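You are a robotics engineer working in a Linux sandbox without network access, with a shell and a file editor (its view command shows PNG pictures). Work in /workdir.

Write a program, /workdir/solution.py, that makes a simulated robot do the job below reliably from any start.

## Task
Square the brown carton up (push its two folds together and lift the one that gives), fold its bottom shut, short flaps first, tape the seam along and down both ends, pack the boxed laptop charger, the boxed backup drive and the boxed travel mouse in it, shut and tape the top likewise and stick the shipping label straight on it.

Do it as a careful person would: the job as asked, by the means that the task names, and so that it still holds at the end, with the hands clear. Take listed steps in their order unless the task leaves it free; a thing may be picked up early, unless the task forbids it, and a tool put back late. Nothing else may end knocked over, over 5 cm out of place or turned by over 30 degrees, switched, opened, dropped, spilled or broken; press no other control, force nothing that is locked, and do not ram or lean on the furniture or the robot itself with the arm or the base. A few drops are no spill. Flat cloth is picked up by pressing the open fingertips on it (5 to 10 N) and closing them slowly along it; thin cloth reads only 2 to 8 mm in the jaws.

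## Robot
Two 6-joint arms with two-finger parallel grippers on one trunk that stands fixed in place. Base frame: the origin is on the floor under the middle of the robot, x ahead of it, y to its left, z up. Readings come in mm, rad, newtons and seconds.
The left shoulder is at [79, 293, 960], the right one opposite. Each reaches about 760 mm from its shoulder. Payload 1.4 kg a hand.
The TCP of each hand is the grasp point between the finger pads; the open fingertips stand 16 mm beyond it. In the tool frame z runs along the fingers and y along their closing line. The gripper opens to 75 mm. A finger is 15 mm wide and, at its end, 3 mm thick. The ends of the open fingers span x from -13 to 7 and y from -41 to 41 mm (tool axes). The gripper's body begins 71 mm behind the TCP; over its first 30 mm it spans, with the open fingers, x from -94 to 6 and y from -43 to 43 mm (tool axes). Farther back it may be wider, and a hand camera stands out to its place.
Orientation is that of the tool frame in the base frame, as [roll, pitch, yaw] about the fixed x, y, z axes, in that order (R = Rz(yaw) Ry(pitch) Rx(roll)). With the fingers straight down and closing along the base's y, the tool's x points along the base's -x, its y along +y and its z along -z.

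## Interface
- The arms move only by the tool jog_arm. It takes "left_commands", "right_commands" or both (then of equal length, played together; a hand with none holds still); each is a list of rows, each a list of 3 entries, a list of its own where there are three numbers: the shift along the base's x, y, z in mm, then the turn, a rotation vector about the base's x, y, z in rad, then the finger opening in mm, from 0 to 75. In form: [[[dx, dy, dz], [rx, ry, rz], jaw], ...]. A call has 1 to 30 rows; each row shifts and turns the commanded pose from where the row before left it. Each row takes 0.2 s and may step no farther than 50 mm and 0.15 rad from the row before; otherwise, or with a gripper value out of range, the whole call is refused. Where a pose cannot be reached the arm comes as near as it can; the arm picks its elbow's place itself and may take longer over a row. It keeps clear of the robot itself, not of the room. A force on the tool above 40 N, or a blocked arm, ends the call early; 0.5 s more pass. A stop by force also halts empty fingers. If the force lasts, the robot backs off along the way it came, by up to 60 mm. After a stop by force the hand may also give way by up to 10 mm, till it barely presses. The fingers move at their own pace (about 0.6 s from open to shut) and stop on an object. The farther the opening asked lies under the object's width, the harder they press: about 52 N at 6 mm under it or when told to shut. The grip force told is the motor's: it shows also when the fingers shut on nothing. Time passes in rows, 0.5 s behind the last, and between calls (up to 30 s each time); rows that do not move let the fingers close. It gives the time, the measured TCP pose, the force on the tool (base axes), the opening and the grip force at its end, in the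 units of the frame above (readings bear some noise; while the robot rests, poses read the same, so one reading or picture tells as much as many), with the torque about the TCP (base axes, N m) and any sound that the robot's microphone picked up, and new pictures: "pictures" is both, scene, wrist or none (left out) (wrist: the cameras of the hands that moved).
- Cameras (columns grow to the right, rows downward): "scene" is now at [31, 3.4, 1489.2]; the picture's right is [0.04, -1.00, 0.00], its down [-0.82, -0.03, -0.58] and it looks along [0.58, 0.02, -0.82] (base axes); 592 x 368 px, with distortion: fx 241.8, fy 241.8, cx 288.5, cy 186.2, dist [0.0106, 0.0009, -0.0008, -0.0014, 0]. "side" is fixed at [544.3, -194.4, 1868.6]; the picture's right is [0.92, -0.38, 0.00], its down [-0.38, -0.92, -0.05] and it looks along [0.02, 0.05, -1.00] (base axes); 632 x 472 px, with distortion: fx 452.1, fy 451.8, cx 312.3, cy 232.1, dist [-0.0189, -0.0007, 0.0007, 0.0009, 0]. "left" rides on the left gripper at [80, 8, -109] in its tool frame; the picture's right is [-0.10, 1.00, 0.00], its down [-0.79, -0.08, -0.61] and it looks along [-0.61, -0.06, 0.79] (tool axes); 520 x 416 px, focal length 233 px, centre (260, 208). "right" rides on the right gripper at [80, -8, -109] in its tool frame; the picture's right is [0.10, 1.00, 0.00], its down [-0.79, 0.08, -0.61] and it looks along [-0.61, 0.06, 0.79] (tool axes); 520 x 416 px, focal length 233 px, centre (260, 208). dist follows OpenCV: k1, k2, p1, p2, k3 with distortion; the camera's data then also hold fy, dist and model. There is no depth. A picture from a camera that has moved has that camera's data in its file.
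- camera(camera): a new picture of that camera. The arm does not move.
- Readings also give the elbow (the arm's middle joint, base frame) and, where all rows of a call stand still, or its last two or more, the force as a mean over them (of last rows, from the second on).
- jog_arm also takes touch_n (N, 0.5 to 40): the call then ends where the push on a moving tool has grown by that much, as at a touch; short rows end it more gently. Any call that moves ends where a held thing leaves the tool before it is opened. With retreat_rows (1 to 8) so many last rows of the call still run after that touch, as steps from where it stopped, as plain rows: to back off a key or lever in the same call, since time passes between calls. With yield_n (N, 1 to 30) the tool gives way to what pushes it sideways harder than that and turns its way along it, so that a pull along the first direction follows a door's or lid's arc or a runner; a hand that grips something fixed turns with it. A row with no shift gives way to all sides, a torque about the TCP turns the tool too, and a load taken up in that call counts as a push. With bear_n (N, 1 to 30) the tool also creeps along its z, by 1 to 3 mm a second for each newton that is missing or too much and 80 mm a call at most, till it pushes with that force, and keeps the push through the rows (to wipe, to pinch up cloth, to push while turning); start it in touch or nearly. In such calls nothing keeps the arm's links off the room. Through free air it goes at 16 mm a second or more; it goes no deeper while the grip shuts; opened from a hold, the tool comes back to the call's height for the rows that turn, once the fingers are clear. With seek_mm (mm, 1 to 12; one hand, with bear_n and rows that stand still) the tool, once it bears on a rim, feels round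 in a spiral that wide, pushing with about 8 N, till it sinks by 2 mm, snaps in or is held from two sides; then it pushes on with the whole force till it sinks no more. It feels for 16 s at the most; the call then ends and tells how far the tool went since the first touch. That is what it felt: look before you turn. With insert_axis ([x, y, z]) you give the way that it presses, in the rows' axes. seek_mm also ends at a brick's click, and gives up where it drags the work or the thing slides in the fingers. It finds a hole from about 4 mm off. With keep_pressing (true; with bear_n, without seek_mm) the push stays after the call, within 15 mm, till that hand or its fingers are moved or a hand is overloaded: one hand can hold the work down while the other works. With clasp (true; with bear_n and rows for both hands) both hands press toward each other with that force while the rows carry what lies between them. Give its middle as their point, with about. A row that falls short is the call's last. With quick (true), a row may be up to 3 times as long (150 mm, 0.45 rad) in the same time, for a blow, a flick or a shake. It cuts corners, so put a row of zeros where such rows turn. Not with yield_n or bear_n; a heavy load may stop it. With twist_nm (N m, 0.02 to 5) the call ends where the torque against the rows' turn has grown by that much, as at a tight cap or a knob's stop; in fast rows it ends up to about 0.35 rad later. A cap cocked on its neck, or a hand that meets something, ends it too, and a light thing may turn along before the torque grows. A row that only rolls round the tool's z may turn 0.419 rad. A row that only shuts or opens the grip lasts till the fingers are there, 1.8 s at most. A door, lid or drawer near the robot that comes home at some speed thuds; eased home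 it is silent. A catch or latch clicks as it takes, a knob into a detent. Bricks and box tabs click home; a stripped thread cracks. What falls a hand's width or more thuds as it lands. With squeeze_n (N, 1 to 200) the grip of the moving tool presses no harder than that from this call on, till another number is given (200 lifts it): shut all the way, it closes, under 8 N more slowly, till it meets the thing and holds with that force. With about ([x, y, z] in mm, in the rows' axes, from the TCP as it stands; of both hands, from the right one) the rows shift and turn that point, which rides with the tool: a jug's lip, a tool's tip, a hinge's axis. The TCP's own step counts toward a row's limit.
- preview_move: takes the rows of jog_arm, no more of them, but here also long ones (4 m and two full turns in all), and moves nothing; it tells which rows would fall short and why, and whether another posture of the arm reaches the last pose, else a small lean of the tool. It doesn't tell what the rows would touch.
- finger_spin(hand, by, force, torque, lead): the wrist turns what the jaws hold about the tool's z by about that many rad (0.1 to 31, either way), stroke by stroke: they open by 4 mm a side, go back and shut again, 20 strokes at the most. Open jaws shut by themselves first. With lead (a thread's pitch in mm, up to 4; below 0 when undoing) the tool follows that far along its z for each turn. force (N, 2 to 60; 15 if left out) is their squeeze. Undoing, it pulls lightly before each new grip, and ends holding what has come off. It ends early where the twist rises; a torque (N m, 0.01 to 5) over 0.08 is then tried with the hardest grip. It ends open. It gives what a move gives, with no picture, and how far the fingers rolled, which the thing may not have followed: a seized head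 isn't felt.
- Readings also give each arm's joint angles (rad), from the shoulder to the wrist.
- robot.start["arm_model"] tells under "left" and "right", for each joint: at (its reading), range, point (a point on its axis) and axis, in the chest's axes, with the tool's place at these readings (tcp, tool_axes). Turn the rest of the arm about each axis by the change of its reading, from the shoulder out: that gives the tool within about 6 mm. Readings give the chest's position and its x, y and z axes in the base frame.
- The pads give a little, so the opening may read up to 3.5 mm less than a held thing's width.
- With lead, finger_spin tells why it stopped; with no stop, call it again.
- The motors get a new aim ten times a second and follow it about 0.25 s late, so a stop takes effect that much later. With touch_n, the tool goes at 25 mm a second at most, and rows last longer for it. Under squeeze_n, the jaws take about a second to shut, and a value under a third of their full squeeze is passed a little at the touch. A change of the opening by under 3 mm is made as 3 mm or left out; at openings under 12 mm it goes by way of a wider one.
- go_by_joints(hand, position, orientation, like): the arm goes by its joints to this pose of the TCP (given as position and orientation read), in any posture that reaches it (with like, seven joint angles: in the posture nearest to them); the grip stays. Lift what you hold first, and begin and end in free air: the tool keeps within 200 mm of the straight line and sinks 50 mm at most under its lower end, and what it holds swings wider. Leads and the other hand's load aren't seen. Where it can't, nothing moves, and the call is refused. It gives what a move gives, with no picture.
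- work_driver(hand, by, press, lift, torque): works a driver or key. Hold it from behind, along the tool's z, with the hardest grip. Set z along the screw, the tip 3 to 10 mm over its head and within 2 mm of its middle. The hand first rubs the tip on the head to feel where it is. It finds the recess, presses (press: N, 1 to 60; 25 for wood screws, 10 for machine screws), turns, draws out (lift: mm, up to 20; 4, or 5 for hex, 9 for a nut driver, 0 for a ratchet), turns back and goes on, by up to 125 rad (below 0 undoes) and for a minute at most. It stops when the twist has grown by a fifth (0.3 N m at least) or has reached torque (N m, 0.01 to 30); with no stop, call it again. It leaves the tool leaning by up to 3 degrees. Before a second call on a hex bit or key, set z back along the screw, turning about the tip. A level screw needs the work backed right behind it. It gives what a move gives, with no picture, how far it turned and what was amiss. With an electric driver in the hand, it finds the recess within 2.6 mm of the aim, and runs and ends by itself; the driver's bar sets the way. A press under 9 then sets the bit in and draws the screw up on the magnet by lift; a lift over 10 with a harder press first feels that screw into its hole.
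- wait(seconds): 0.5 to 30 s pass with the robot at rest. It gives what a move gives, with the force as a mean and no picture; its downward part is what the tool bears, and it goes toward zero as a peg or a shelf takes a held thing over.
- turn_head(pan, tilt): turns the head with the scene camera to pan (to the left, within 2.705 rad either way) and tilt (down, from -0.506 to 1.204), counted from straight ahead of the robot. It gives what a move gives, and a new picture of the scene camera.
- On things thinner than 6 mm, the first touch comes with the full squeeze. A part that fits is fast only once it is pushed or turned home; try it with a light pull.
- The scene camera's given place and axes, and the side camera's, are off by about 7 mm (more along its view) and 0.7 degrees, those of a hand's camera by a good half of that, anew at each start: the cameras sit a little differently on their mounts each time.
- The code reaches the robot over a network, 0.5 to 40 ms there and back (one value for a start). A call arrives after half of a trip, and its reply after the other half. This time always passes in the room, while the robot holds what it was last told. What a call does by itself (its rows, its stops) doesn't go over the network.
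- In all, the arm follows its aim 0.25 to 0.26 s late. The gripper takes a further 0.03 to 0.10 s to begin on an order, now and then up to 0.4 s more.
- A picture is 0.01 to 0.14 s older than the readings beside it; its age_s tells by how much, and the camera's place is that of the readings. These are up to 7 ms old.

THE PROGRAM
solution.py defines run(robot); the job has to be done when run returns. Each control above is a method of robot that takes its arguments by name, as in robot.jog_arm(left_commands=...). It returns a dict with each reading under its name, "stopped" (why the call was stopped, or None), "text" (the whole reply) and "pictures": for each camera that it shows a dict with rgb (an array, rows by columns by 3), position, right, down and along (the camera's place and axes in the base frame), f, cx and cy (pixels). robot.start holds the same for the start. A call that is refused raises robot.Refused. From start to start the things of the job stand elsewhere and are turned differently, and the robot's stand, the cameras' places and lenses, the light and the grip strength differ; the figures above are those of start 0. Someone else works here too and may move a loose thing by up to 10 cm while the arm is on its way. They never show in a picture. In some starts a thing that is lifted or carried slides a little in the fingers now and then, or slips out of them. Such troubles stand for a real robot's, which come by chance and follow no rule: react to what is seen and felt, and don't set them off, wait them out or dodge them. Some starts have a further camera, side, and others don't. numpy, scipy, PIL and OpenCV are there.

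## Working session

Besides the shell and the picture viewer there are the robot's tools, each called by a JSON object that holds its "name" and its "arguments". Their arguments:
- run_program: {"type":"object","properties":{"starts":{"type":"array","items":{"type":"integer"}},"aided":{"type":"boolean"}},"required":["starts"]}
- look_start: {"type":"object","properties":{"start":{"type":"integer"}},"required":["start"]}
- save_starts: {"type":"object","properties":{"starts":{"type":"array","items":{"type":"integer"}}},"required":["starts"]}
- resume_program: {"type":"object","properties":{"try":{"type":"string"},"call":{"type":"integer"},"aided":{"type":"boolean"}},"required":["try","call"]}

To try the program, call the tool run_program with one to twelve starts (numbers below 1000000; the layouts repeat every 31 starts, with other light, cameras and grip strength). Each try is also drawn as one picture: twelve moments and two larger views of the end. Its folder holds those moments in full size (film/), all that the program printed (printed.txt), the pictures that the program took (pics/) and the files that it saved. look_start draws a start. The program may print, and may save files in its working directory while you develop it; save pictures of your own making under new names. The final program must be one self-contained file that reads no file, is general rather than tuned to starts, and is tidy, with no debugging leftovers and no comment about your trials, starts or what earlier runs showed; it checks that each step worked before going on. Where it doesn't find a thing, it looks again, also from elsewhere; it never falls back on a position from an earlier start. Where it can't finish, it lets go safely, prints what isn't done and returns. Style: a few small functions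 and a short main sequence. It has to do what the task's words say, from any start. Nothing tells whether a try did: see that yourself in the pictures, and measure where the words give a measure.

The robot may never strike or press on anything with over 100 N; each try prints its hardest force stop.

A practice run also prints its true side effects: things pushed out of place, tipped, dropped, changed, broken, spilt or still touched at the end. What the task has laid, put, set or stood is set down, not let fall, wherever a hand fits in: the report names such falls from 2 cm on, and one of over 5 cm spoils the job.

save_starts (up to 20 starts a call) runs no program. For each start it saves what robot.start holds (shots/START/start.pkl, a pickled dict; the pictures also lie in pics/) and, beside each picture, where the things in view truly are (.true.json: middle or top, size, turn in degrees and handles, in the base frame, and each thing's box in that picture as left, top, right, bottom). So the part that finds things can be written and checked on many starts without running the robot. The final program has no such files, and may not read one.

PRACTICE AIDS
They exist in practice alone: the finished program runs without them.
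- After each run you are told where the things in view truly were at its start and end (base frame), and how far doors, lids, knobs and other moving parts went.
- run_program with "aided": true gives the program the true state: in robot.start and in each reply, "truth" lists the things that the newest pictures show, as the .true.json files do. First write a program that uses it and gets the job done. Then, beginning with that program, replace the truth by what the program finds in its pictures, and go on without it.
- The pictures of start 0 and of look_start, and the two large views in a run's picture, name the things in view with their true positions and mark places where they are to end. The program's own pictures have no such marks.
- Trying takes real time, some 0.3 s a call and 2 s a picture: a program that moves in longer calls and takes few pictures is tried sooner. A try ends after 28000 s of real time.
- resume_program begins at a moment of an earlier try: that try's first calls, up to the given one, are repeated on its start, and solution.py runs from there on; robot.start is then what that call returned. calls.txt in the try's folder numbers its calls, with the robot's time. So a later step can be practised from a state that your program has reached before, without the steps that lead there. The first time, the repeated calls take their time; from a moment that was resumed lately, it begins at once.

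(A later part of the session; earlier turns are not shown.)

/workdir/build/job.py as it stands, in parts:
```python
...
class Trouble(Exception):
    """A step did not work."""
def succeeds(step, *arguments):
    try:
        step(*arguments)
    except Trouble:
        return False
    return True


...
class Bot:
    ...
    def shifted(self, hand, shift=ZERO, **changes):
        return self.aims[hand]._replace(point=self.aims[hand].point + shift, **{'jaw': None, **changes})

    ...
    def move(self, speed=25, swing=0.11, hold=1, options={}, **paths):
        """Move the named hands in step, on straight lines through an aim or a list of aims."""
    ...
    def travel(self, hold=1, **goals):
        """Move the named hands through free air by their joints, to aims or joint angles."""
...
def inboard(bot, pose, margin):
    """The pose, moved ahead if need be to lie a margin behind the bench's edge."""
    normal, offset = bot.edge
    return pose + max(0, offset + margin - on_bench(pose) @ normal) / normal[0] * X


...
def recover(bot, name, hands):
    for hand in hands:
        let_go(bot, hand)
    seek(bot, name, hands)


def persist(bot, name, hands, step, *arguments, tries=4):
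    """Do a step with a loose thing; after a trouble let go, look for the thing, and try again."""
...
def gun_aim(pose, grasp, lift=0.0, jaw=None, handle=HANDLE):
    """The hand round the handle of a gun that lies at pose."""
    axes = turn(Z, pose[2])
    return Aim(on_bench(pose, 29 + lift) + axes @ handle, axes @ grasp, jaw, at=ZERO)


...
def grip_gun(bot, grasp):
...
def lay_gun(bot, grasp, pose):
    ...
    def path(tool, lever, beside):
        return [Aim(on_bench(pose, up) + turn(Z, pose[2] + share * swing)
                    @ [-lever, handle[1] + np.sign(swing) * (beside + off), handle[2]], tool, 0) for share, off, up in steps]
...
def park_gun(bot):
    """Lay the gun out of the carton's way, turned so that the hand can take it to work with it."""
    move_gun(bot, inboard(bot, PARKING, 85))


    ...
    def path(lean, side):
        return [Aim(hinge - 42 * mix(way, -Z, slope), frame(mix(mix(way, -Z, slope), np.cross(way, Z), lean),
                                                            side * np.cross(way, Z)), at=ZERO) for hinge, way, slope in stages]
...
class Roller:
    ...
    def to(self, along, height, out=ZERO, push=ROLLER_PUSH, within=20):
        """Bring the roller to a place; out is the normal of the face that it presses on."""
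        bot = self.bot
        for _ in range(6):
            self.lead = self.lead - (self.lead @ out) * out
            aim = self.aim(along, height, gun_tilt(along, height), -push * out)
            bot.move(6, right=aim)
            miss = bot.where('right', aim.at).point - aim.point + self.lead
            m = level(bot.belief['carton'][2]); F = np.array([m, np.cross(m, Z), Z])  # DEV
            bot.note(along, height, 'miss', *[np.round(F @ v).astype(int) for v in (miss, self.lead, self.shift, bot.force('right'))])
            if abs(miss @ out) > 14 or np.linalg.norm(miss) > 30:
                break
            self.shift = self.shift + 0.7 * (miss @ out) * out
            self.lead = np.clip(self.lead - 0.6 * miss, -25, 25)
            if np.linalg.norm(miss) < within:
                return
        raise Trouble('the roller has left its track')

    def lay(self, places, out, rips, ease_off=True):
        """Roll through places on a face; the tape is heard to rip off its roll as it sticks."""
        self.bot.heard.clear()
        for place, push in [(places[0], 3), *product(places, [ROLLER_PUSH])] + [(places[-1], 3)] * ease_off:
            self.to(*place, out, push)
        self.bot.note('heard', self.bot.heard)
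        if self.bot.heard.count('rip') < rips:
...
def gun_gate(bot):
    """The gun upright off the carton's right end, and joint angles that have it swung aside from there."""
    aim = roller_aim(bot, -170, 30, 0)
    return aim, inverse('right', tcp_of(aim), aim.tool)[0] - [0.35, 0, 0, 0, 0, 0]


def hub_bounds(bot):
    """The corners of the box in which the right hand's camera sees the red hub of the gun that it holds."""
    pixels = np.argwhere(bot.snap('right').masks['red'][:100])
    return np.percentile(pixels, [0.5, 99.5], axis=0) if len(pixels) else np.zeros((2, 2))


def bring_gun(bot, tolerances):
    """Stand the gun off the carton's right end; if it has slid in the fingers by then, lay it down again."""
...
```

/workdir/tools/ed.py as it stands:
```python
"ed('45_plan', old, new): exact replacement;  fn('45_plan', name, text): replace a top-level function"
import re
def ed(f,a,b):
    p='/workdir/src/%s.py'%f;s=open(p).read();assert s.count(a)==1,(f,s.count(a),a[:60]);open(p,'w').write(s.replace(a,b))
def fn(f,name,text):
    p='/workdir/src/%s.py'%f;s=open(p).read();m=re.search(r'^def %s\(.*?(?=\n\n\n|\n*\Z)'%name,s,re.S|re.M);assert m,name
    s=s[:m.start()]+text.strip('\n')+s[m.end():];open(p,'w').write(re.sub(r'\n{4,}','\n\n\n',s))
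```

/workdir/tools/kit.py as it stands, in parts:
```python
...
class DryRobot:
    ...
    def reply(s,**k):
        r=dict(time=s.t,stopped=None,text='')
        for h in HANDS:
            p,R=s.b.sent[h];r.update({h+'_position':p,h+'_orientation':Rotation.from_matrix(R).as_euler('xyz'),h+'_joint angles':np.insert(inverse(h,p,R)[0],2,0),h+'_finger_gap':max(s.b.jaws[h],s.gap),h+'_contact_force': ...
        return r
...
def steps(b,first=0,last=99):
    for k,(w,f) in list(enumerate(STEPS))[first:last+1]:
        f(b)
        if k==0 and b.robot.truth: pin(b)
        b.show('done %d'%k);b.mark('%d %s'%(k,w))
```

```bash
cd /workdir && ls backup | tr '\n' ' '; grep -n "def bring_gun" -A10 backup/final_120.py; grep -n "^HANDLE\|^CARRY_GRASPS\|^PARKING\|^GUN_W" backup/final_120.py; grep -n "def take_gun" -A16 backup/final_120.py; grep -n "def travel" -A10 backup/final_120.py; for d in runs/1[0-4][0-9]_*; do n=$(grep -c "^bring_gun.* g2[0-9]" $d/log.txt 2>/dev/null); m=$(grep -c "MARK 9" $d/log.txt 2>/dev/null); k=$(grep -c "MARK 4" $d/log.txt 2>/dev/null); echo "$(basename $d | cut -d_ -f1) $k $m"; done | awk '{a[$1]+=$2;b[$1]+=$3} END{for(k in a) if(a[k]+b[k]) print k,a[k],b[k]}' | sort -n | tr '\n' ';'
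```

```text
final_120.py src_w15 src_w17 src_w18 src_w20a 1089:HANDLE, ROLLER, GUN_MIDDLE = np.array([[-106, -26.5, 0], [103, -60, 0], [-16, -6.5, 0]])
1090:GUN_WEIGHT, GUN_PARTS = 4.5, (((-60, 118), (-74, 54), (-30, 30)), ((-192, -60), (-38, -15), (-17, 17)))
1091:CARRY_GRASPS, WORK_GRASP = [reaching(0, slope) for slope in (80, 70, 60, 90)], reaching(0, 70, 180)
1092:PARKING = np.array([425, -605, 32])
1101:def take_gun(bot, grasp):
1102-    go(bot, 'right', gun_aim(bot.belief['gun'], grasp, 85, 60))
1103-    confirm(bot, 'gun', 'right')
1104-    pose = bot.belief['gun']
1105-    bot.move(15, hold=0, right=gun_aim(pose, grasp, 40))
1106-    bot.move(10, options=GENTLY, right=gun_aim(pose, grasp))
1107-    if not 17 < bot.grip('right', 0) < 27:
1108-        raise Trouble('the tape gun is not in the hand')
1109-    bot.belief.drop('gun')
1110-    bulk = np.vstack([list(product(*part)) for part in GUN_PARTS])
1111-    bot.loads['right'] = Load(GUN_WEIGHT, (GUN_MIDDLE - HANDLE) @ grasp, (bulk - HANDLE) @ grasp)
1112-    bot.move(15, right=gun_aim(pose, grasp, 45))
1113-    bot.homes.setdefault('gun', pose)
1114-
1115-
1116-def lay_gun(bot, grasp, pose):
1117-    bot.move(20, right=gun_aim(pose, grasp, 45))
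696:    def travel(self, hold=1, **goals):
697-        """Move the named hands through free air by their joints, to aims or joint angles."""
698-        legs = {}
699-        for hand, goal in goals.items():
700-            goal = goal if isinstance(goal, Aim) else aim_of(hand, goal)
701-            legs[hand] = inverse(hand, *self.sent[hand])[0], self.command(hand, goal), goal.jaw
702-            self.aims[hand] = goal
703-        count = int(max(abs(b - a) @ [9, 6, 6, 5, 5, 4] for a, b, _ in legs.values()) * 0.8) + 2
704-        shares = (1 - np.cos(np.pi * np.arange(1, count + 1) / count)) / 4 + np.arange(1, count + 1) / count / 2
705-        self.play([{hand: (a + share * (b - a), jaw) for hand, (a, b, jaw) in legs.items()} for share in shares], hold)
706-
107 1 0;108 4 1;109 1 0;110 9 6;113 8 3;116 1 0;121 6 2;131 5 4;136 8 6;146 8 7;148 10 6;
```

```bash
cd /workdir && tools/seg 148_start60 "MARK 4" FAILED 190 | tail -32; tools/seg 148_start56 "MARK 4" FAILED 190 | tail -42 | head -32
```

```text
grip_gun:1194 545 r [346 -688 771] e [-1 -1 2] [0 0 0] F [-1 3 1] g22 
bring_gun:1932 549 r [347 -688 884] e [-1 -2 -5] [0 0 0] F [0 0 -5] g22 
bring_gun:1934 556 r [566 -503 1140] e [-4 -2 -5] [1 1 -1] F [2 -2 -2] g22 
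bring_gun:1935 558 r [573 -300 944] e [-1 0 5] [0 0 0] F [-2 0 -5] g22 
 # hub [0. 149. 41. 281.] [0. 0. 0. 6.]
run_tape:1959 561 r [541 -270 859] e [-5 -1 -3] [0 1 0] F [3 -2 -2] g22 
bear_down:1912 563 l [425 -133 905] e [-3 1 -4] [1 0 0] F [2 0 27] g43 
 # -126.5 -47 miss [3 -5 -3] [0 0 0] [0 0 0] [-3 1 -4]
 # -126.5 -47 miss [1 0 3] [-2 3 2] [0 0 0] [2 -2 -4]
 # -120.5 -47 miss [0 1 -1] [0 3 0] [0 0 0] [-6 1 -3]
 # -120.5 -47 miss [4 1 0] [0 2 0] [0 0 0] [-4 0 -4]
 # -120.5 -38.5 miss [2 1 -4] [0 1 0] [3 0 0] [-6 1 -6]
 # -120.5 -30 miss [1 0 0] [0 1 3] [4 0 0] [-6 0 -6]
 # -120.5 -21.5 miss [0 1 1] [0 1 3] [5 0 0] [-7 0 -6]
 # -120.5 -13 miss [1 0 2] [0 0 2] [5 0 0] [-4 0 -6]
 # -120.5 -13 miss [-2 0 0] [0 0 1] [6 0 0] [-7 1 -4]
 # heard ['rip', 'rip']
 ~ heard: snap, thud
 TROUBLE stopped in row 5 (right hand): the held thing left the tool; the commanded pose is now the measured [] [array([597, -300, 1125])]
withdraw:1610 575 l [428 -135 916] e [1 -1 -9] [0 0 0] F [-1 1 5] g43 
withdraw:1611 577 l [399 -103 963] e [-5 5 -19] [2 1 0] F [3 -2 1] g42 
go:938 582 l [435 308 1316] e [-5 8 -22] [0 3 1] F [1 0 0] g42 
 # ANCHOR left [-5.1 7.9 -21.9]
take_gun_:1952 588 r [565 -285 981] e [4 0 2] [0 -1 -1] F [-2 1 -2] g0 
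put_gun_b:1945 590 r [568 -503 1145] e [-2 -1 0] [-1 0 -1] F [1 -1 0] g0 
put_gun_b:1946 597 r [352 -683 893] e [3 1 4] [0 -1 1] F [-2 3 0] g0 
lay_gun:1201 598 r [351 -681 817] e [2 3 3] [0 0 1] F [1 0 1] g0 
lay_gun:1202 600 r [350 -683 776] e [1 1 6] [0 0 1] F [0 0 1] g0 
lay_gun:1204 601 r [350 -683 773] e [1 1 4] [0 0 1] F [-1 2 0] g0 
lay_gun:1205 603 r [349 -682 770] e [0 2 1] [0 0 0] F [0 0 0] g60 
lay_gun:1207 605 r [350 -683 852] e [1 0 -2] [0 0 0] F [0 0 -1] g60 
FAILED Trouble('stopped in row 5 (right hand): the held thing left the tool; the commanded pose is now the measured one') [('steps', 145), ('tape_seam', 1985), ('run_tape', 1963), ('to', 186
 # fit confirm gun 0.79 [422.7 -607.3 32.2] 
grip_gun:1192 526 r [344 -683 811] e [-3 3 2] [0 1 1] F [0 0 0] g60 
grip_gun:1193 528 r [345 -687 771] e [-2 0 2] [0 0 1] F [0 1 2] g60 
grip_gun:1194 530 r [345 -686 769] e [-2 1 0] [0 1 0] F [-1 2 1] g22 
bring_gun:1932 534 r [346 -686 883] e [-1 0 -6] [0 1 0] F [0 -1 -5] g22 
bring_gun:1934 541 r [586 -512 1140] e [-1 -2 -5] [1 1 -1] F [2 -3 -2] g22 
bring_gun:1935 542 r [592 -300 938] e [-1 1 -1] [0 0 0] F [0 0 -6] g22 
 # hub [0. 144. 37. 282.] [0. 0. 2. -1.]
run_tape:1959 546 r [563 -272 856] e [-2 -2 -5] [0 0 0] F [3 -2 -4] g22 
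bear_down:1912 548 l [447 -137 906] e [0 0 -3] [0 -1 0] F [0 0 26] g43 
 # -126.5 -47 miss [1 -3 -8] [0 0 0] [0 0 0] [-4 2 -4]
 # -126.5 -47 miss [-2 2 1] [-1 2 5] [0 0 0] [1 -1 -6]
 # -120.5 -47 miss [3 0 2] [0 0 4] [0 0 0] [-7 1 -2]
 # -120.5 -47 miss [4 0 -1] [0 0 3] [2 0 0] [-9 1 -4]
 # -120.5 -38.5 miss [2 1 1] [0 0 3] [5 0 0] [-5 -1 -7]
 # -120.5 -30 miss [0 1 0] [0 0 3] [6 0 0] [-5 -1 -5]
 # -120.5 -21.5 miss [1 1 4] [0 -1 2] [6 0 0] [-3 -1 -7]
 # -120.5 -13 miss [0 1 4] [0 -2 0] [7 0 0] [-2 0 -6]
 # -120.5 -13 miss [-2 1 -4] [0 -2 -2] [7 0 0] [-3 0 -6]
 # heard ['rip', 'rip']
 # -121.5 8 miss [5 0 0] [1 -3 0] [6 0 0] [-3 2 -2]
bear_down:1912 560 l [451 -138 913] e [5 -2 4] [-1 -1 0] F [0 1 12] g43 
 # fit glance carton 0.59 [480.7 -171.5 130.5 -0.1 89.4 85.3 90.6 90.9] 
 # -115.5 18 miss [-2 2 4] [-1 -3 0] [0 0 0] [0 1 -5]
 # -115.5 18 miss [6 -5 -6] [0 -4 -2] [0 0 0] [-3 2 -3]
 # -115.5 18 miss [-4 2 5] [-4 -1 1] [0 0 0] [3 -2 -6]
 # -115.5 18 miss [5 -4 -5] [-1 -2 -1] [0 0 0] [-3 1 -3]
 # -115.5 18 miss [-5 3 4] [-4 0 2] [0 0 0] [3 -2 -6]
 # -115.5 18 miss [3 -3 -4] [-1 -2 -1] [0 0 0] [-3 1 -2]
withdraw:1610 570 l [453 -143 932] e [6 -6 8] [-2 -2 0] F [-1 0 1] g43 
withdraw:1611 571 l [420 -106 974] e [2 -1 -1] [0 0 0] F [1 -2 -2] g43 
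go:938 576 l [441 301 1340] e [1 1 2] [0 -1 0] F [0 0 2] g43 
```

```bash
cd /workdir && grep -n "def tape_seam" -B32 -A14 backup/final_120.py | cut -c1-150 | sed -n 1,60p; ls -d runs/13[0-6]_* | tr '\n' ' '; ls -la --time-style=full-iso backup | cut -c30-; stat -c '%y %n' runs/131_start0 runs/136_start35; for d in runs/131_* runs/136_start35 runs/121_start5; do grep -E "^(bring_gun|tape_seam|run_tape).* g2[0-9]" $d/log.txt | head -4| cut -c1-80; done
```

```text
1692-
1693-    def cut(self, out):
1694-        """Tilt the gun on the far end till its blade parts the tape."""
1695-        self.bot.heard.clear()
1696-        for tilt in (-50, -44, -39, -35, -31):
1697-            self.bot.move(6, right=self.aim(END_WALL, TAPE_DOWN, tilt, -ROLLER_PUSH * out))
1698-            if 'snap' in self.bot.heard:
1699-                self.bot.move(10, right=[self.aim(END_WALL + off, TAPE_DOWN, tilt, ZERO) for off, tilt in ((8, tilt), (30, -57))])
1700-                return
1701-        raise Trouble('the tape is not cut')
1702-
1703-
1704-def hold_beside_seam(bot):
1705-    """Move the left hand off the seam, to press on the far flap out of the gun's way."""
1706-    heading = bot.belief['carton'][2]
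1707-    passes = [roller_aim(bot, along, 13, gun_tilt(along)) for along in (-30, 20, 60, 100)]
1708-    passes += [roller_aim(bot, END_WALL + off, height, tilt) for off, height, tilt in
1709-               ((0, 0, -57), (0, TAPE_DOWN, -57), (0, TAPE_DOWN, -35), (30, TAPE_DOWN, -57))]
1710-    spots = (Aim(on_flap(bot, FAR, 90, 18, along, 2), reaching(heading - off, slope, roll), 0)
1711-             for along in (35, 55, 15) for slope in (40, 30, 50) for off in (220, 210, 230, 200, 190) for roll in (-45, -90, 0))
1712-    spot = choose(bot, 'left', ([spot] * len(passes) for spot in spots),
1713-                  [scene_with(bot, {}, range(4)) + gun_walls(aim) for aim in passes], passes, 14)[0]
1714-    withdraw(bot, 'left')
1715-    bot.move(left=[spot._replace(point=spot.point + 70 * Z), spot._replace(point=spot.point + 10 * Z)])
1716-    bot.move(5, left=spot)
1717-    bear_down(bot, 10)
1718-
1719-
1720-def bear_down(bot, force):
1721-    bot.move(left=bot.shifted('left', force=-force * Z))
1722-
1723-
1724:def tape_seam(bot):
1725-    """While the left hand holds the long flaps, tape up the right end, along the seam and down the left end."""
1726-    along, roller = level(bot.belief['carton'][2]), Roller(bot)
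1727-    persist(bot, 'gun', ['right'], fetch_gun)
1728-    bot.move(right=bot.shifted('right', 75 * Z))
1729-    start = roller_aim(bot, -190, 40, 5)
1730-    aside = inverse('right', tcp_of(start), start.tool)[0] - [0.35, 0, 0, 0, 0, 0]
1731-    bot.travel(hold=0, right=aside)
1732-    bot.travel(right=start)
1733-    bot.move(15, right=[roller_aim(bot, -END_WALL - off, TAPE_DOWN, 18) for off in (35, 8)])
1734-    bear_down(bot, WALL_HOLD)
1735-    roller.to(-END_WALL - 6, TAPE_DOWN, within=5)
1736-    roller.lay([(-END_WALL, height) for height in np.linspace(TAPE_DOWN, -8, 5)], -along, 2)
1737-    roller.to(-END_WALL - 1, 8)
1738-    bear_down(bot, 12)
runs/130_start1 runs/130_start100 runs/131_start0 runs/131_start100 runs/131_start14 runs/131_start17 runs/131_start22 runs/131_start25 runs/131_start3 runs/131_start8 runs/132_start8 runs/133_start14 runs/134_start22 runs/135_start22 runs/136_start35 runs/136_start46 runs/136_start47 runs/136_start49 runs/136_start51 runs/136_start52 runs/136_start53 runs/136_start54 
96 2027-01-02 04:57:49.029580281 +0000 .
96 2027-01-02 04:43:37.247759620 +0000 ..
67 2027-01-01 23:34:41.045526494 +0000 final_120.py
96 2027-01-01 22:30:21.220697875 +0000 src_w15
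96 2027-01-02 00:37:17.903193066 +0000 src_w17
96 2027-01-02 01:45:01.619788811 +0000 src_w18
96 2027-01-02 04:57:49.033385924 +0000 src_w20a
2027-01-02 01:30:30.782594576 +0000 runs/131_start0
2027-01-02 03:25:55.138886633 +0000 runs/136_start35
tape_seam:1781 551 r [ 347 -685  882] e [ 0  4 -7] [0 0 0] F [ 0  0 -5] g22 
tape_seam:1784 557 r [ 580 -529 1136] e [ 2 -1 -6] [ 0  1 -1] F [ 1 -1 -3] g22 !
tape_seam:1785 560 r [ 577 -307  933] e [-14   6 -15] [0 1 0] F [ 3 -1 -2] g22 !
tape_seam:1786 562 r [ 551 -269  854] e [ 1 -2 -8] [-1  0  0] F [ 3 -1 -3] g22 
tape_seam:1781 523 r [ 344 -687  884] e [-2 -1 -5] [0 0 0] F [ 0 -1 -5] g22 
tape_seam:1784 530 r [ 571 -524 1130] e [-10   3  -9] [ 1  2 -1] F [ 2 -1 -3] g2
tape_seam:1785 532 r [ 561 -300  926] e [-34  12 -23] [0 2 0] F [ 2 -1 -3] g22 !
tape_seam:1786 534 r [ 577 -287  862] e [ 23 -20   1] [-4 -5 -1] F [-2 -1 -5] g2
tape_seam:1781 519 r [ 345 -688  886] e [-1 -1 -3] [0 0 0] F [ 1 -1 -5] g22 
tape_seam:1784 526 r [ 575 -534 1135] e [-3 -2 -8] [ 1  1 -1] F [ 3 -2 -2] g22 !
tape_seam:1785 528 r [ 587 -315  945] e [-3  2 -4] [ 0 -1  0] F [ 0  0 -2] g22 !
tape_seam:1786 530 r [ 545 -272  860] e [-5 -2 -2] [0 0 0] F [ 3 -2 -4] g22 
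tape_seam:1781 519 r [ 346 -689  888] e [-2 -2 -1] [0 0 0] F [ 0  1 -6] g22 
tape_seam:1784 526 r [ 572 -535 1137] e [-8 -2 -5] [ 1  1 -1] F [ 0  0 -5] g22 !
tape_seam:1785 527 r [ 583 -313  942] e [-10   4  -7] [ 0 -1  0] F [-1  1 -4] g2
tape_seam:1786 530 r [ 547 -273  860] e [-6 -3 -2] [0 0 0] F [ 3 -2 -4] g22 
tape_seam:1781 553 r [ 343 -684  885] e [-3  3 -4] [0 0 0] F [ 0 -1 -4] g22 
tape_seam:1784 559 r [ 580 -526 1134] e [-5  1 -6] [ 1  2 -1] F [ 2  0 -4] g22 !
tape_seam:1785 561 r [ 579 -306  937] e [-18   4 -12] [0 0 0] F [-1  0 -6] g22 !
tape_seam:1786 564 r [ 552 -264  859] e [-4  0 -3] [0 0 0] F [ 4 -2 -4] g22 
bring_gun:1820 586 r [ 354 -690  885] e [ 1 -1 -4] [0 0 0] F [ 0  0 -5] g22 
bring_gun:1822 592 r [ 578 -500 1138] e [-2 -2 -7] [ 1  2 -1] F [ 2 -2 -1] g22 
bring_gun:1823 594 r [ 578 -292  934] e [-4  2 -5] [0 1 0] F [ 2 -2 -2] g22 
run_tape:1838 596 r [ 551 -264  857] e [-3 -1 -5] [0 1 0] F [ 4 -2 -3] g22 
tape_seam:1754 467 r [ 349 -686  884] e [ 3  1 -5] [0 0 0] F [ 1 -1 -5] g22 
tape_seam:1757 474 r [ 577 -535 1133] e [  1  -2 -10] [ 1  1 -1] F [ 3 -2 -4] g2
tape_seam:1758 476 r [ 575 -311  936] e [-12   6 -13] [1 1 0] F [ 2  0 -3] g22 !
tape_seam:1759 479 r [ 546 -271  857] e [ 0  0 -5] [0 0 0] F [ 4 -2 -3] g22 
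```

```bash
cd /workdir && python3 - <<'EOF'
import sys; sys.path.insert(0,'tools')
from ed import *
ed('66_tape',"""        for _ in range(6):
            self.lead = self.lead - (self.lead @ out) * out""","""        for gain in (0.6, 0.6, 0.4, 0.3, 0.3, 0.3):
            self.lead = self.lead - (self.lead @ out) * out""")
ed('66_tape',"""                break
            self.shift = self.shift + 0.7 * (miss @ out) * out
            self.lead = np.clip(self.lead - 0.6 * miss, -25, 25)
            if np.linalg.norm(miss) < within:
                return
        raise Trouble('the roller has left its track')
""","""                raise Trouble('the roller has left its track')
            self.shift = self.shift + 0.7 * (miss @ out) * out
            self.lead = np.clip(self.lead - gain * miss, -25, 25)
            if np.linalg.norm(miss) < within:
                return
        if np.linalg.norm(miss) > within + 8:
            raise Trouble('the roller does not come to its place')
""")
EOF
tools/seg 148_start84 "MARK 4" FAILED 150 | grep -A12 "# hub"
tools/sol <<'EOF'
steps(b,0,0)
persist(b,'gun',['right'],park_gun)
flat=b.belief['carton']
for k in range(8):
    b.belief.set('carton',[462,-170,132,0,90,90,90,90],[1]*8,partial(box_shape,(UPRIGHT,UPSIDE_DOWN)[k%2]))
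    gate,aside=gun_gate(b)
    b.belief.set('carton',flat,[1]*3,flat_shape)
    t=None
    try:
        park_gun(b);grip_gun(b,WORK_GRASP);t=b.reply['time'];h=hub_bounds(b);F=b.reply['right_gripper_force']
        def chk(tag): log('HUB',k,tag,'%.0f'%(b.reply['time']-t),I((hub_bounds(b)-h).ravel()),F,b.reply['right_gripper_force'],b.gap('right'))
        b.move(15,right=b.shifted('right',120*Z))
        b.travel(hold=0,right=aside);b.travel(right=gate);chk('gate')
        b.travel(hold=0,right=aside)
        park=inboard(b,PARKING,85)
        b.travel(right=gun_aim(park,WORK_GRASP,120));chk('back')
        lay_gun(b,WORK_GRASP,park)
    except Trouble as e:
        log('LOST',k,t and '%.0f'%(b.reply['time']-t),e)
        succeeds(recover,b,'gun',['right']) or recover(b,'gun',['right'])
EOF
```

```text
 # hub [0. 147.4 48. 290. ] [0. 2.2 -1. -2. ]
run_tape:1959 788 r [510 -228 854] e [18 -20 -8] [-3 -3 -1] F [4 -4 -4] g22 
bear_down:1912 790 l [371 -71 907] e [-1 6 -2] [1 0 0] F [1 2 29] g42 
 # -126.5 -47 miss [-29 1 -9] [0 0 0] [0 0 0] [-5 0 -4]
withdraw:1610 793 l [372 -75 922] e [0 1 -2] [0 0 0] F [-1 1 2] g43 
withdraw:1611 795 l [350 -48 976] e [2 2 -5] [0 0 0] F [0 0 0] g42 
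go:938 799 l [444 299 1336] e [5 -1 -1] [-1 1 0] F [0 1 -2] g42 
take_gun_:1952 803 r [510 -221 986] e [4 3 8] [0 -1 -1] F [-1 0 -7] g22 
put_gun_b:1945 805 r [537 -426 1143] e [-3 -1 -2] [-1 0 -1] F [0 0 -4] g22 
put_gun_b:1946 813 r [352 -683 893] e [3 1 4] [0 -2 1] F [-2 2 -5] g22 
lay_gun:1201 815 r [351 -680 821] e [2 3 7] [0 -1 1] F [0 0 -4] g22 
lay_gun:1202 817 r [351 -684 776] e [2 -1 6] [0 -1 0] F [0 0 -3] g22 
lay_gun:1204 818 r [351 -686 774] e [2 -2 5] [0 -1 1] F [-1 2 0] g22 
```

{"name": "run_program", "arguments": {"starts": [52,55,62,64,67,60], "aided": true}}

```text
start 52: the program ran to its end; ended at 494 s after 271 calls; force stops 0; side effects: none; picture: runs/149_start52/film.png
truly, at the start (base frame, mm): boxed laptop charger middle [398.0, 80.0, 757.0], turned 154.0 degrees; brown carton inside top [460.0, -165.0, 818.0], turned -90.0 degrees; boxed backup drive middle [543.0, 112.0, 752.0], turned -67.0 degrees; boxed travel mouse middle [430.0, 260.0, 758.0], turned 65.0 degrees; shipping label middle [664.0, 70.0, 815.0], turned -90.0 degrees; brown carton left bottom flap middle [420.0, -135.0, 748.0], turned to 0.0 degrees (shut 90.0, open 0.0); brown carton front bottom flap middle [416.0, -165.0, 742.0], turned to 0.0 degrees (shut 90.0, open 0.0); brown carton left wall middle [500.0, -135.0, 748.0], turned to 2.0 degrees (shut 90.0, open 0.0); brown carton back bottom flap middle [416.0, -315.0, 751.0], turned to 0.0 degrees (shut 90.0, open 0.0); brown carton back wall middle [500.0, -315.0, 751.0], turned to 178.0 degrees (shut 90.0, open 0.0); brown carton left top flap middle [580.0, -135.0, 748.0], turned to 0.0 degrees (shut 90.0, open 0.0); brown carton front top flap middle [584.0, -165.0, 742.0],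 turned to 0.0 degrees (shut 90.0, open 0.0); brown carton back top flap middle [584.0, -315.0, 751.0], turned to 0.0 degrees (shut 90.0, open 0.0); label feeder middle [690.0, 70.0, 777.0], turned -90.0 degrees
truly, at the end (base frame, mm): brown carton middle [500.0, -165.0, 742.0], turned -90.0 degrees; boxed laptop charger middle [398.0, 80.0, 757.0], turned 154.0 degrees; brown carton inside top [460.0, -165.0, 818.0], turned -90.0 degrees; boxed backup drive middle [543.0, 112.0, 752.0], turned -67.0 degrees; boxed travel mouse middle [430.0, 260.0, 758.0], turned 65.0 degrees; shipping label middle [664.0, 70.0, 815.0], turned -90.0 degrees; red tape gun middle [406.0, -630.0, 769.0], turned 33.0 degrees; brown carton back bottom flap middle [416.0, -315.0, 751.0], turned to 0.0 degrees (shut 90.0, open 0.0); brown carton back wall middle [500.0, -315.0, 751.0], turned to 178.0 degrees (shut 90.0, open 0.0); brown carton back top flap middle [584.0, -315.0, 751.0], turned to 0.0 degrees (shut 90.0, open 0.0)
truly, parts that move: brown carton left bottom flap turns from 90 (shut) to 0 (open) degrees: 0 at the start, 0 to 0 on the way, 0 at the end; brown carton front bottom flap turns from 90 (shut) to 0 (open) degrees: 0 at the start, 0 to 0 on the way, 0 at the end; brown carton left wall turns from 90 (shut) to 0 (open) degrees: 2 at the start, 2 to 2 on the way, 2 at the end; brown carton back bottom flap turns from 90 (shut) to 0 (open) degrees: 0 at the start, 0 to 0 on the way, 0 at the end; brown carton back wall turns from 90 (shut) to 0 (open) degrees: 178 at the start, 178 to 178 on the way, 178 at the end; brown carton left top flap turns from 90 (shut) to 0 (open) degrees: 0 at the start, 0 to 0 on the way, 0 at the end; brown carton front top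 flap turns from 90 (shut) to 0 (open) degrees: 0 at the start, 0 to 0 on the way, 0 at the end; brown carton back top flap turns from 90 (shut) to 0 (open) degrees: 0 at the start, 0 to 0 on the way, 0 at the end

start 55: the program ran to its end; ended at 383 s after 173 calls; force stops 0; side effects: none; picture: runs/149_start55/film.png
truly, at the start (base frame, mm): boxed laptop charger middle [419.0, 189.0, 757.0], turned -89.0 degrees; brown carton inside top [448.0, -119.0, 818.0], turned -90.0 degrees; boxed backup drive middle [520.0, 74.0, 752.0], turned -35.0 degrees; boxed travel mouse middle [464.0, 325.0, 758.0], turned -55.0 degrees; shipping label middle [646.0, 159.0, 815.0], turned -90.0 degrees; brown carton left bottom flap middle [407.0, -89.0, 748.0], turned to 0.0 degrees (shut 90.0, open 0.0); brown carton front bottom flap middle [404.0, -119.0, 742.0], turned to 0.0 degrees (shut 90.0, open 0.0); brown carton back bottom flap middle [403.0, -269.0, 751.0], turned to 0.0 degrees (shut 90.0, open 0.0); brown carton left wall middle [487.0, -89.0, 748.0], turned to 2.0 degrees (shut 90.0, open 0.0); brown carton back wall middle [487.0, -269.0, 751.0], turned to 178.0 degrees (shut 90.0, open 0.0); brown carton left top flap middle [567.0, -89.0, 748.0], turned to 0.0 degrees (shut 90.0, open 0.0); brown carton front top flap middle [571.0, -119.0, 742.0], turned to 0.0 degrees (shut 90.0, open 0.0); brown carton back top flap middle [571.0, -269.0, 751.0], turned to 0.0 degrees (shut 90.0, open 0.0); label feeder middle [672.0, 159.0, 777.0], turned -90.0 degrees
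truly, at the end (base frame, mm): brown carton middle [487.0, -119.0, 742.0], turned -90.0 degrees; boxed laptop charger middle [419.0, 189.0, 757.0], turned -89.0 degrees; brown carton inside top [448.0, -119.0, 818.0], turned -90.0 degrees; boxed backup drive middle [520.0, 74.0, 752.0], turned -35.0 degrees; boxed travel mouse middle [464.0, 325.0, 758.0], turned -55.0 degrees; shipping label middle [646.0, 159.0, 815.0], turned -90.0 degrees
truly, parts that move: brown carton left bottom flap turns from 90 (shut) to 0 (open) degrees: 0 at the start, 0 to 0 on the way, 0 at the end; brown carton front bottom flap turns from 90 (shut) to 0 (open) degrees: 0 at the start, 0 to 0 on the way, 0 at the end; brown carton back bottom flap turns from 90 (shut) to 0 (open) degrees: 0 at the start, 0 to 0 on the way, 0 at the end; brown carton left wall turns from 90 (shut) to 0 (open) degrees: 2 at the start, 2 to 2 on the way, 2 at the end; brown carton back wall turns from 90 (shut) to 0 (open) degrees: 178 at the start, 178 to 178 on the way, 178 at the end; brown carton left top flap turns from 90 (shut) to 0 (open) degrees: 0 at the start, 0 to 0 on the way, 0 at the end; brown carton front top flap turns from 90 (shut) to 0 (open) degrees: 0 at the start, 0 to 0 on the way, 0 at the end; brown carton back top flap turns from 90 (shut) to 0 (open) degrees: 0 at the start, 0 to 0 on the way, 0 at the end

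start 62: the program ran to its end; ended at 331 s after 168 calls; force stops 0; side effects: none; picture: runs/149_start62/film.png
truly, at the start (base frame, mm): brown carton middle [526.0, -158.0, 742.0], turned -86.0 degrees; boxed laptop charger middle [401.0, 106.0, 757.0], turned 69.0 degrees; brown carton inside top [486.0, -161.0, 818.0], turned -86.0 degrees; boxed backup drive middle [509.0, 51.0, 752.0], turned 73.0 degrees; boxed travel mouse middle [490.0, 237.0, 758.0], turned 179.0 degrees; shipping label middle [607.0, 66.0, 815.0], turned -94.0 degrees; brown carton left bottom flap middle [444.0, -134.0, 748.0], turned to 0.0 degrees (shut 90.0, open 0.0); brown carton front bottom flap middle [442.0, -165.0, 742.0], turned to 0.0 degrees (shut 90.0, open 0.0); brown carton back bottom flap middle [454.0, -314.0, 751.0], turned to 0.0 degrees (shut 90.0, open 0.0); brown carton left wall middle [523.0, -128.0, 748.0], turned to 2.0 degrees (shut 90.0, open 0.0); brown carton back wall middle [537.0, -308.0, 751.0], turned to 178.0 degrees (shut 90.0, open 0.0); brown carton left top flap middle [603.0, -122.0, 748.0], turned to 0.0 degrees (shut 90.0, open 0.0); brown carton front top flap middle [609.0, -152.0, 742.0], turned to 0.0 degrees (shut 90.0, open 0.0); label feeder middle [633.0, 64.0, 777.0], turned -94.0 degrees
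truly, at the end (base frame, mm): brown carton middle [504.0, -117.0, 742.0], turned -81.0 degrees; boxed laptop charger middle [401.0, 106.0, 757.0], turned 69.0 degrees; brown carton inside top [465.0, -123.0, 818.0], turned -81.0 degrees; boxed backup drive middle [509.0, 51.0, 752.0], turned 73.0 degrees; boxed travel mouse middle [490.0, 237.0, 758.0], turned 179.0 degrees; shipping label middle [607.0, 66.0, 815.0], turned -94.0 degrees
truly, parts that move: brown carton left bottom flap turns from 90 (shut) to 0 (open) degrees: 0 at the start, 0 to 0 on the way, 0 at the end; brown carton front bottom flap turns from 90 (shut) to 0 (open) degrees: 0 at the start, 0 to 0.3 on the way, 0.3 at the end; brown carton back bottom flap turns from 90 (shut) to 0 (open) degrees: 0 at the start, 0 to 0.4 on the way, 0.4 at the end; brown carton left wall turns from 90 (shut) to 0 (open) degrees: 2 at the start, 2 to 2 on the way, 2 at the end; brown carton back wall turns from 90 (shut) to 0 (open) degrees: 178 at the start, 178 to 178 on the way, 178 at the end; brown carton left top flap turns from 90 (shut) to 0 (open) degrees: 0 at the start, 0 to 0 on the way, 0 at the end; brown carton front top flap turns from 90 (shut) to 0 (open) degrees: 0 at the start, 0 to 0 on the way, 0 at the end; brown carton back top flap turns from 90 (shut) to 0 (open) degrees: 0 at the start, 0 to 0.5 on the way, 0.5 at the end

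start 64: the program ran to its end; ended at 496 s after 271 calls; force stops 0; side effects: none; picture: runs/149_start64/film.png
truly, at the start (base frame, mm): boxed laptop charger middle [405.0, 26.0, 757.0], turned 12.0 degrees; brown carton inside top [441.0, -128.0, 818.0], turned -115.0 degrees; boxed backup drive middle [463.0, 131.0, 752.0], turned 98.0 degrees; boxed travel mouse middle [397.0, 286.0, 758.0], turned -178.0 degrees; shipping label middle [585.0, 103.0, 815.0], turned -60.0 degrees; brown carton front bottom flap middle [401.0, -109.0, 742.0], turned to 0.0 degrees (shut 90.0, open 0.0); brown carton left bottom flap middle [418.0, -84.0, 748.0], turned to 0.0 degrees (shut 90.0, open 0.0); brown carton back bottom flap middle [337.0, -244.0, 751.0], turned to 0.0 degrees (shut 90.0, open 0.0); brown carton right bottom flap middle [327.0, -273.0, 744.0], turned to -0.0 degrees (shut 90.0, open 0.0); brown carton left wall middle [490.0, -118.0, 748.0], turned to 2.0 degrees (shut 90.0, open 0.0); label feeder middle [608.0, 116.0, 777.0], turned -60.0 degrees; brown carton back wall middle [413.0, -280.0, 751.0], turned to 178.0 degrees (shut 90.0, open 0.0); brown carton left top flap middle [562.0, -152.0, 748.0], turned to 0.0 degrees (shut 90.0, open 0.0); brown carton front top flap middle [553.0, -181.0, 742.0], turned to 0.0 degrees (shut 90.0, open 0.0); brown carton back top flap middle [488.0, -316.0, 751.0], turned to 0.0 degrees (shut 90.0, open 0.0)
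truly, at the end (base frame, mm): brown carton middle [477.0, -145.0, 742.0], turned -115.0 degrees; boxed laptop charger middle [405.0, 26.0, 757.0], turned 12.0 degrees; brown carton inside top [441.0, -128.0, 818.0], turned -115.0 degrees; boxed backup drive middle [463.0, 131.0, 752.0], turned 98.0 degrees; boxed travel mouse middle [397.0, 286.0, 758.0], turned -178.0 degrees; shipping label middle [585.0, 103.0, 815.0], turned -60.0 degrees; red tape gun middle [400.0, -628.0, 769.0], turned 32.0 degrees; brown carton back top flap middle [488.0, -316.0, 751.0], turned to 0.0 degrees (shut 90.0, open 0.0); brown carton back wall middle [413.0, -280.0, 751.0], turned to 178.0 degrees (shut 90.0, open 0.0); brown carton back bottom flap middle [337.0, -244.0, 751.0], turned to 0.0 degrees (shut 90.0, open 0.0)
truly, parts that move: brown carton front bottom flap turns from 90 (shut) to 0 (open) degrees: 0 at the start, 0 to 0 on the way, 0 at the end; brown carton left bottom flap turns from 90 (shut) to 0 (open) degrees: 0 at the start, 0 to 0 on the way, 0 at the end; brown carton back bottom flap turns from 90 (shut) to 0 (open) degrees: 0 at the start, 0 to 0 on the way, 0 at the end; brown carton right bottom flap turns from 90 (shut) to 0 (open) degrees: -0 at the start, -0 to -0 on the way, -0 at the end; brown carton left wall turns from 90 (shut) to 0 (open) degrees: 2 at the start, 2 to 2 on the way, 2 at the end; brown carton back wall turns from 90 (shut) to 0 (open) degrees: 178 at the start, 178 to 178 on the way, 178 at the end; brown carton left top flap turns from 90 (shut) to 0 (open) degrees: 0 at the start, 0 to 0 on the way, 0 at the end; brown carton front top flap turns from 90 (shut) to 0 (open) degrees: 0 at the start, 0 to 0 on the way,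 0 at the end

start 67: the program ran to its end; ended at 703 s after 308 calls; force stops 0; side effects: none; picture: runs/149_start67/film.png
truly, at the start (base frame, mm): boxed laptop charger middle [348.0, 81.0, 757.0], turned 114.0 degrees; brown carton inside top [457.0, -115.0, 818.0], turned -114.0 degrees; boxed backup drive middle [493.0, 98.0, 752.0], turned -91.0 degrees; boxed travel mouse middle [414.0, 276.0, 758.0], turned 77.0 degrees; shipping label middle [592.0, 166.0, 815.0], turned -99.0 degrees; brown carton back bottom flap middle [355.0, -234.0, 751.0], turned to 0.0 degrees (shut 90.0, open 0.0); brown carton left bottom flap middle [433.0, -71.0, 748.0], turned to 0.0 degrees (shut 90.0, open 0.0); brown carton front bottom flap middle [417.0, -97.0, 742.0], turned to 0.0 degrees (shut 90.0, open 0.0); brown carton right bottom flap middle [346.0, -263.0, 744.0], turned to -0.0 degrees (shut 90.0, open 0.0); brown carton back wall middle [432.0, -268.0, 751.0], turned to 178.0 degrees (shut 90.0, open 0.0); brown carton left wall middle [506.0, -104.0, 748.0], turned to 2.0 degrees (shut 90.0, open 0.0); label feeder middle [617.0, 163.0, 777.0], turned -99.0 degrees; brown carton back top flap middle [508.0, -303.0, 751.0], turned to 0.0 degrees (shut 90.0, open 0.0); brown carton left top flap middle [578.0, -137.0, 748.0], turned to 0.0 degrees (shut 90.0, open 0.0); brown carton front top flap middle [570.0, -166.0, 742.0], turned to 0.0 degrees (shut 90.0, open 0.0)
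truly, at the end (base frame, mm): brown carton middle [474.0, -86.0, 742.0], turned -94.0 degrees; boxed laptop charger middle [347.0, 83.0, 757.0], turned 113.0 degrees; brown carton inside top [435.0, -84.0, 818.0], turned -94.0 degrees; boxed backup drive middle [493.0, 98.0, 752.0], turned -91.0 degrees; boxed travel mouse middle [414.0, 276.0, 758.0], turned 77.0 degrees; shipping label middle [592.0, 166.0, 815.0], turned -99.0 degrees
truly, parts that move: brown carton back bottom flap turns from 90 (shut) to 0 (open) degrees: 0 at the start, -0.3 to 0 on the way, -0.3 at the end; brown carton left bottom flap turns from 90 (shut) to 0 (open) degrees: 0 at the start, 0 to 0 on the way, -0 at the end; brown carton front bottom flap turns from 90 (shut) to 0 (open) degrees: 0 at the start, 0 to 0.4 on the way, 0.4 at the end; brown carton right bottom flap turns from 90 (shut) to 0 (open) degrees: -0 at the start, -0 to 0.4 on the way, 0.4 at the end; brown carton back wall turns from 90 (shut) to 0 (open) degrees: 178 at the start, 178 to 178 on the way, 178 at the end; brown carton left wall turns from 90 (shut) to 0 (open) degrees: 2 at the start, 2 to 2 on the way, 2 at the end; brown carton back top flap turns from 90 (shut) to 0 (open) degrees: 0 at the start, 0 to 0.4 on the way, 0.4 at the end; brown carton left top flap turns from 90 (shut) to 0 (open) degrees: 0 at the start, 0 to 0 on the way, 0 at the end

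start 60: the program ran to its end; ended at 489 s after 266 calls; force stops 0; side effects: none; picture: runs/149_start60/film.png
truly, at the start (base frame, mm): brown carton middle [525.0, -211.0, 742.0], turned -75.0 degrees; boxed laptop charger middle [437.0, 112.0, 757.0], turned 98.0 degrees; brown carton inside top [487.0, -222.0, 818.0], turned -75.0 degrees; boxed backup drive middle [543.0, 65.0, 752.0], turned -122.0 degrees; boxed travel mouse middle [469.0, 271.0, 758.0], turned -34.0 degrees; shipping label middle [671.0, 59.0, 815.0], turned -80.0 degrees; brown carton left bottom flap middle [440.0, -203.0, 748.0], turned to 0.0 degrees (shut 90.0, open 0.0); brown carton front bottom flap middle [444.0, -234.0, 742.0], turned to 0.0 degrees (shut 90.0, open 0.0); brown carton left wall middle [517.0, -182.0, 748.0], turned to 2.0 degrees (shut 90.0, open 0.0); brown carton back bottom flap middle [484.0, -378.0, 751.0], turned to 0.0 degrees (shut 90.0, open 0.0); brown carton left top flap middle [594.0, -161.0, 748.0], turned to 0.0 degrees (shut 90.0, open 0.0); brown carton front top flap middle [606.0, -189.0, 742.0], turned to 0.0 degrees (shut 90.0, open 0.0); brown carton back wall middle [564.0, -356.0, 751.0], turned to 178.0 degrees (shut 90.0, open 0.0); brown carton back top flap middle [645.0, -334.0, 751.0], turned to 0.0 degrees (shut 90.0, open 0.0); label feeder middle [697.0, 63.0, 777.0], turned -80.0 degrees
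truly, at the end (base frame, mm): brown carton middle [525.0, -211.0, 742.0], turned -75.0 degrees; boxed laptop charger middle [437.0, 112.0, 757.0], turned 98.0 degrees; brown carton inside top [487.0, -222.0, 818.0], turned -75.0 degrees; boxed backup drive middle [543.0, 65.0, 752.0], turned -122.0 degrees; boxed travel mouse middle [469.0, 271.0, 758.0], turned -34.0 degrees; shipping label middle [671.0, 59.0, 815.0], turned -80.0 degrees; red tape gun middle [402.0, -637.0, 769.0], turned 32.0 degrees; brown carton back bottom flap middle [484.0, -378.0, 751.0], turned to 0.0 degrees (shut 90.0, open 0.0); brown carton back wall middle [564.0, -356.0, 751.0], turned to 178.0 degrees (shut 90.0, open 0.0)
truly, parts that move: brown carton left bottom flap turns from 90 (shut) to 0 (open) degrees: 0 at the start, 0 to 0 on the way, 0 at the end; brown carton front bottom flap turns from 90 (shut) to 0 (open) degrees: 0 at the start, 0 to 0 on the way, 0 at the end; brown carton left wall turns from 90 (shut) to 0 (open) degrees: 2 at the start, 2 to 2 on the way, 2 at the end; brown carton back bottom flap turns from 90 (shut) to 0 (open) degrees: 0 at the start, 0 to 0 on the way, 0 at the end; brown carton left top flap turns from 90 (shut) to 0 (open) degrees: 0 at the start, 0 to 0 on the way, 0 at the end; brown carton front top flap turns from 90 (shut) to 0 (open) degrees: 0 at the start, 0 to 0 on the way, 0 at the end; brown carton back wall turns from 90 (shut) to 0 (open) degrees: 178 at the start, 178 to 178 on the way, 178 at the end; brown carton back top flap turns from 90 (shut) to 0 (open) degrees: 0 at the start, 0 to 0 on the way, 0 at the end
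```

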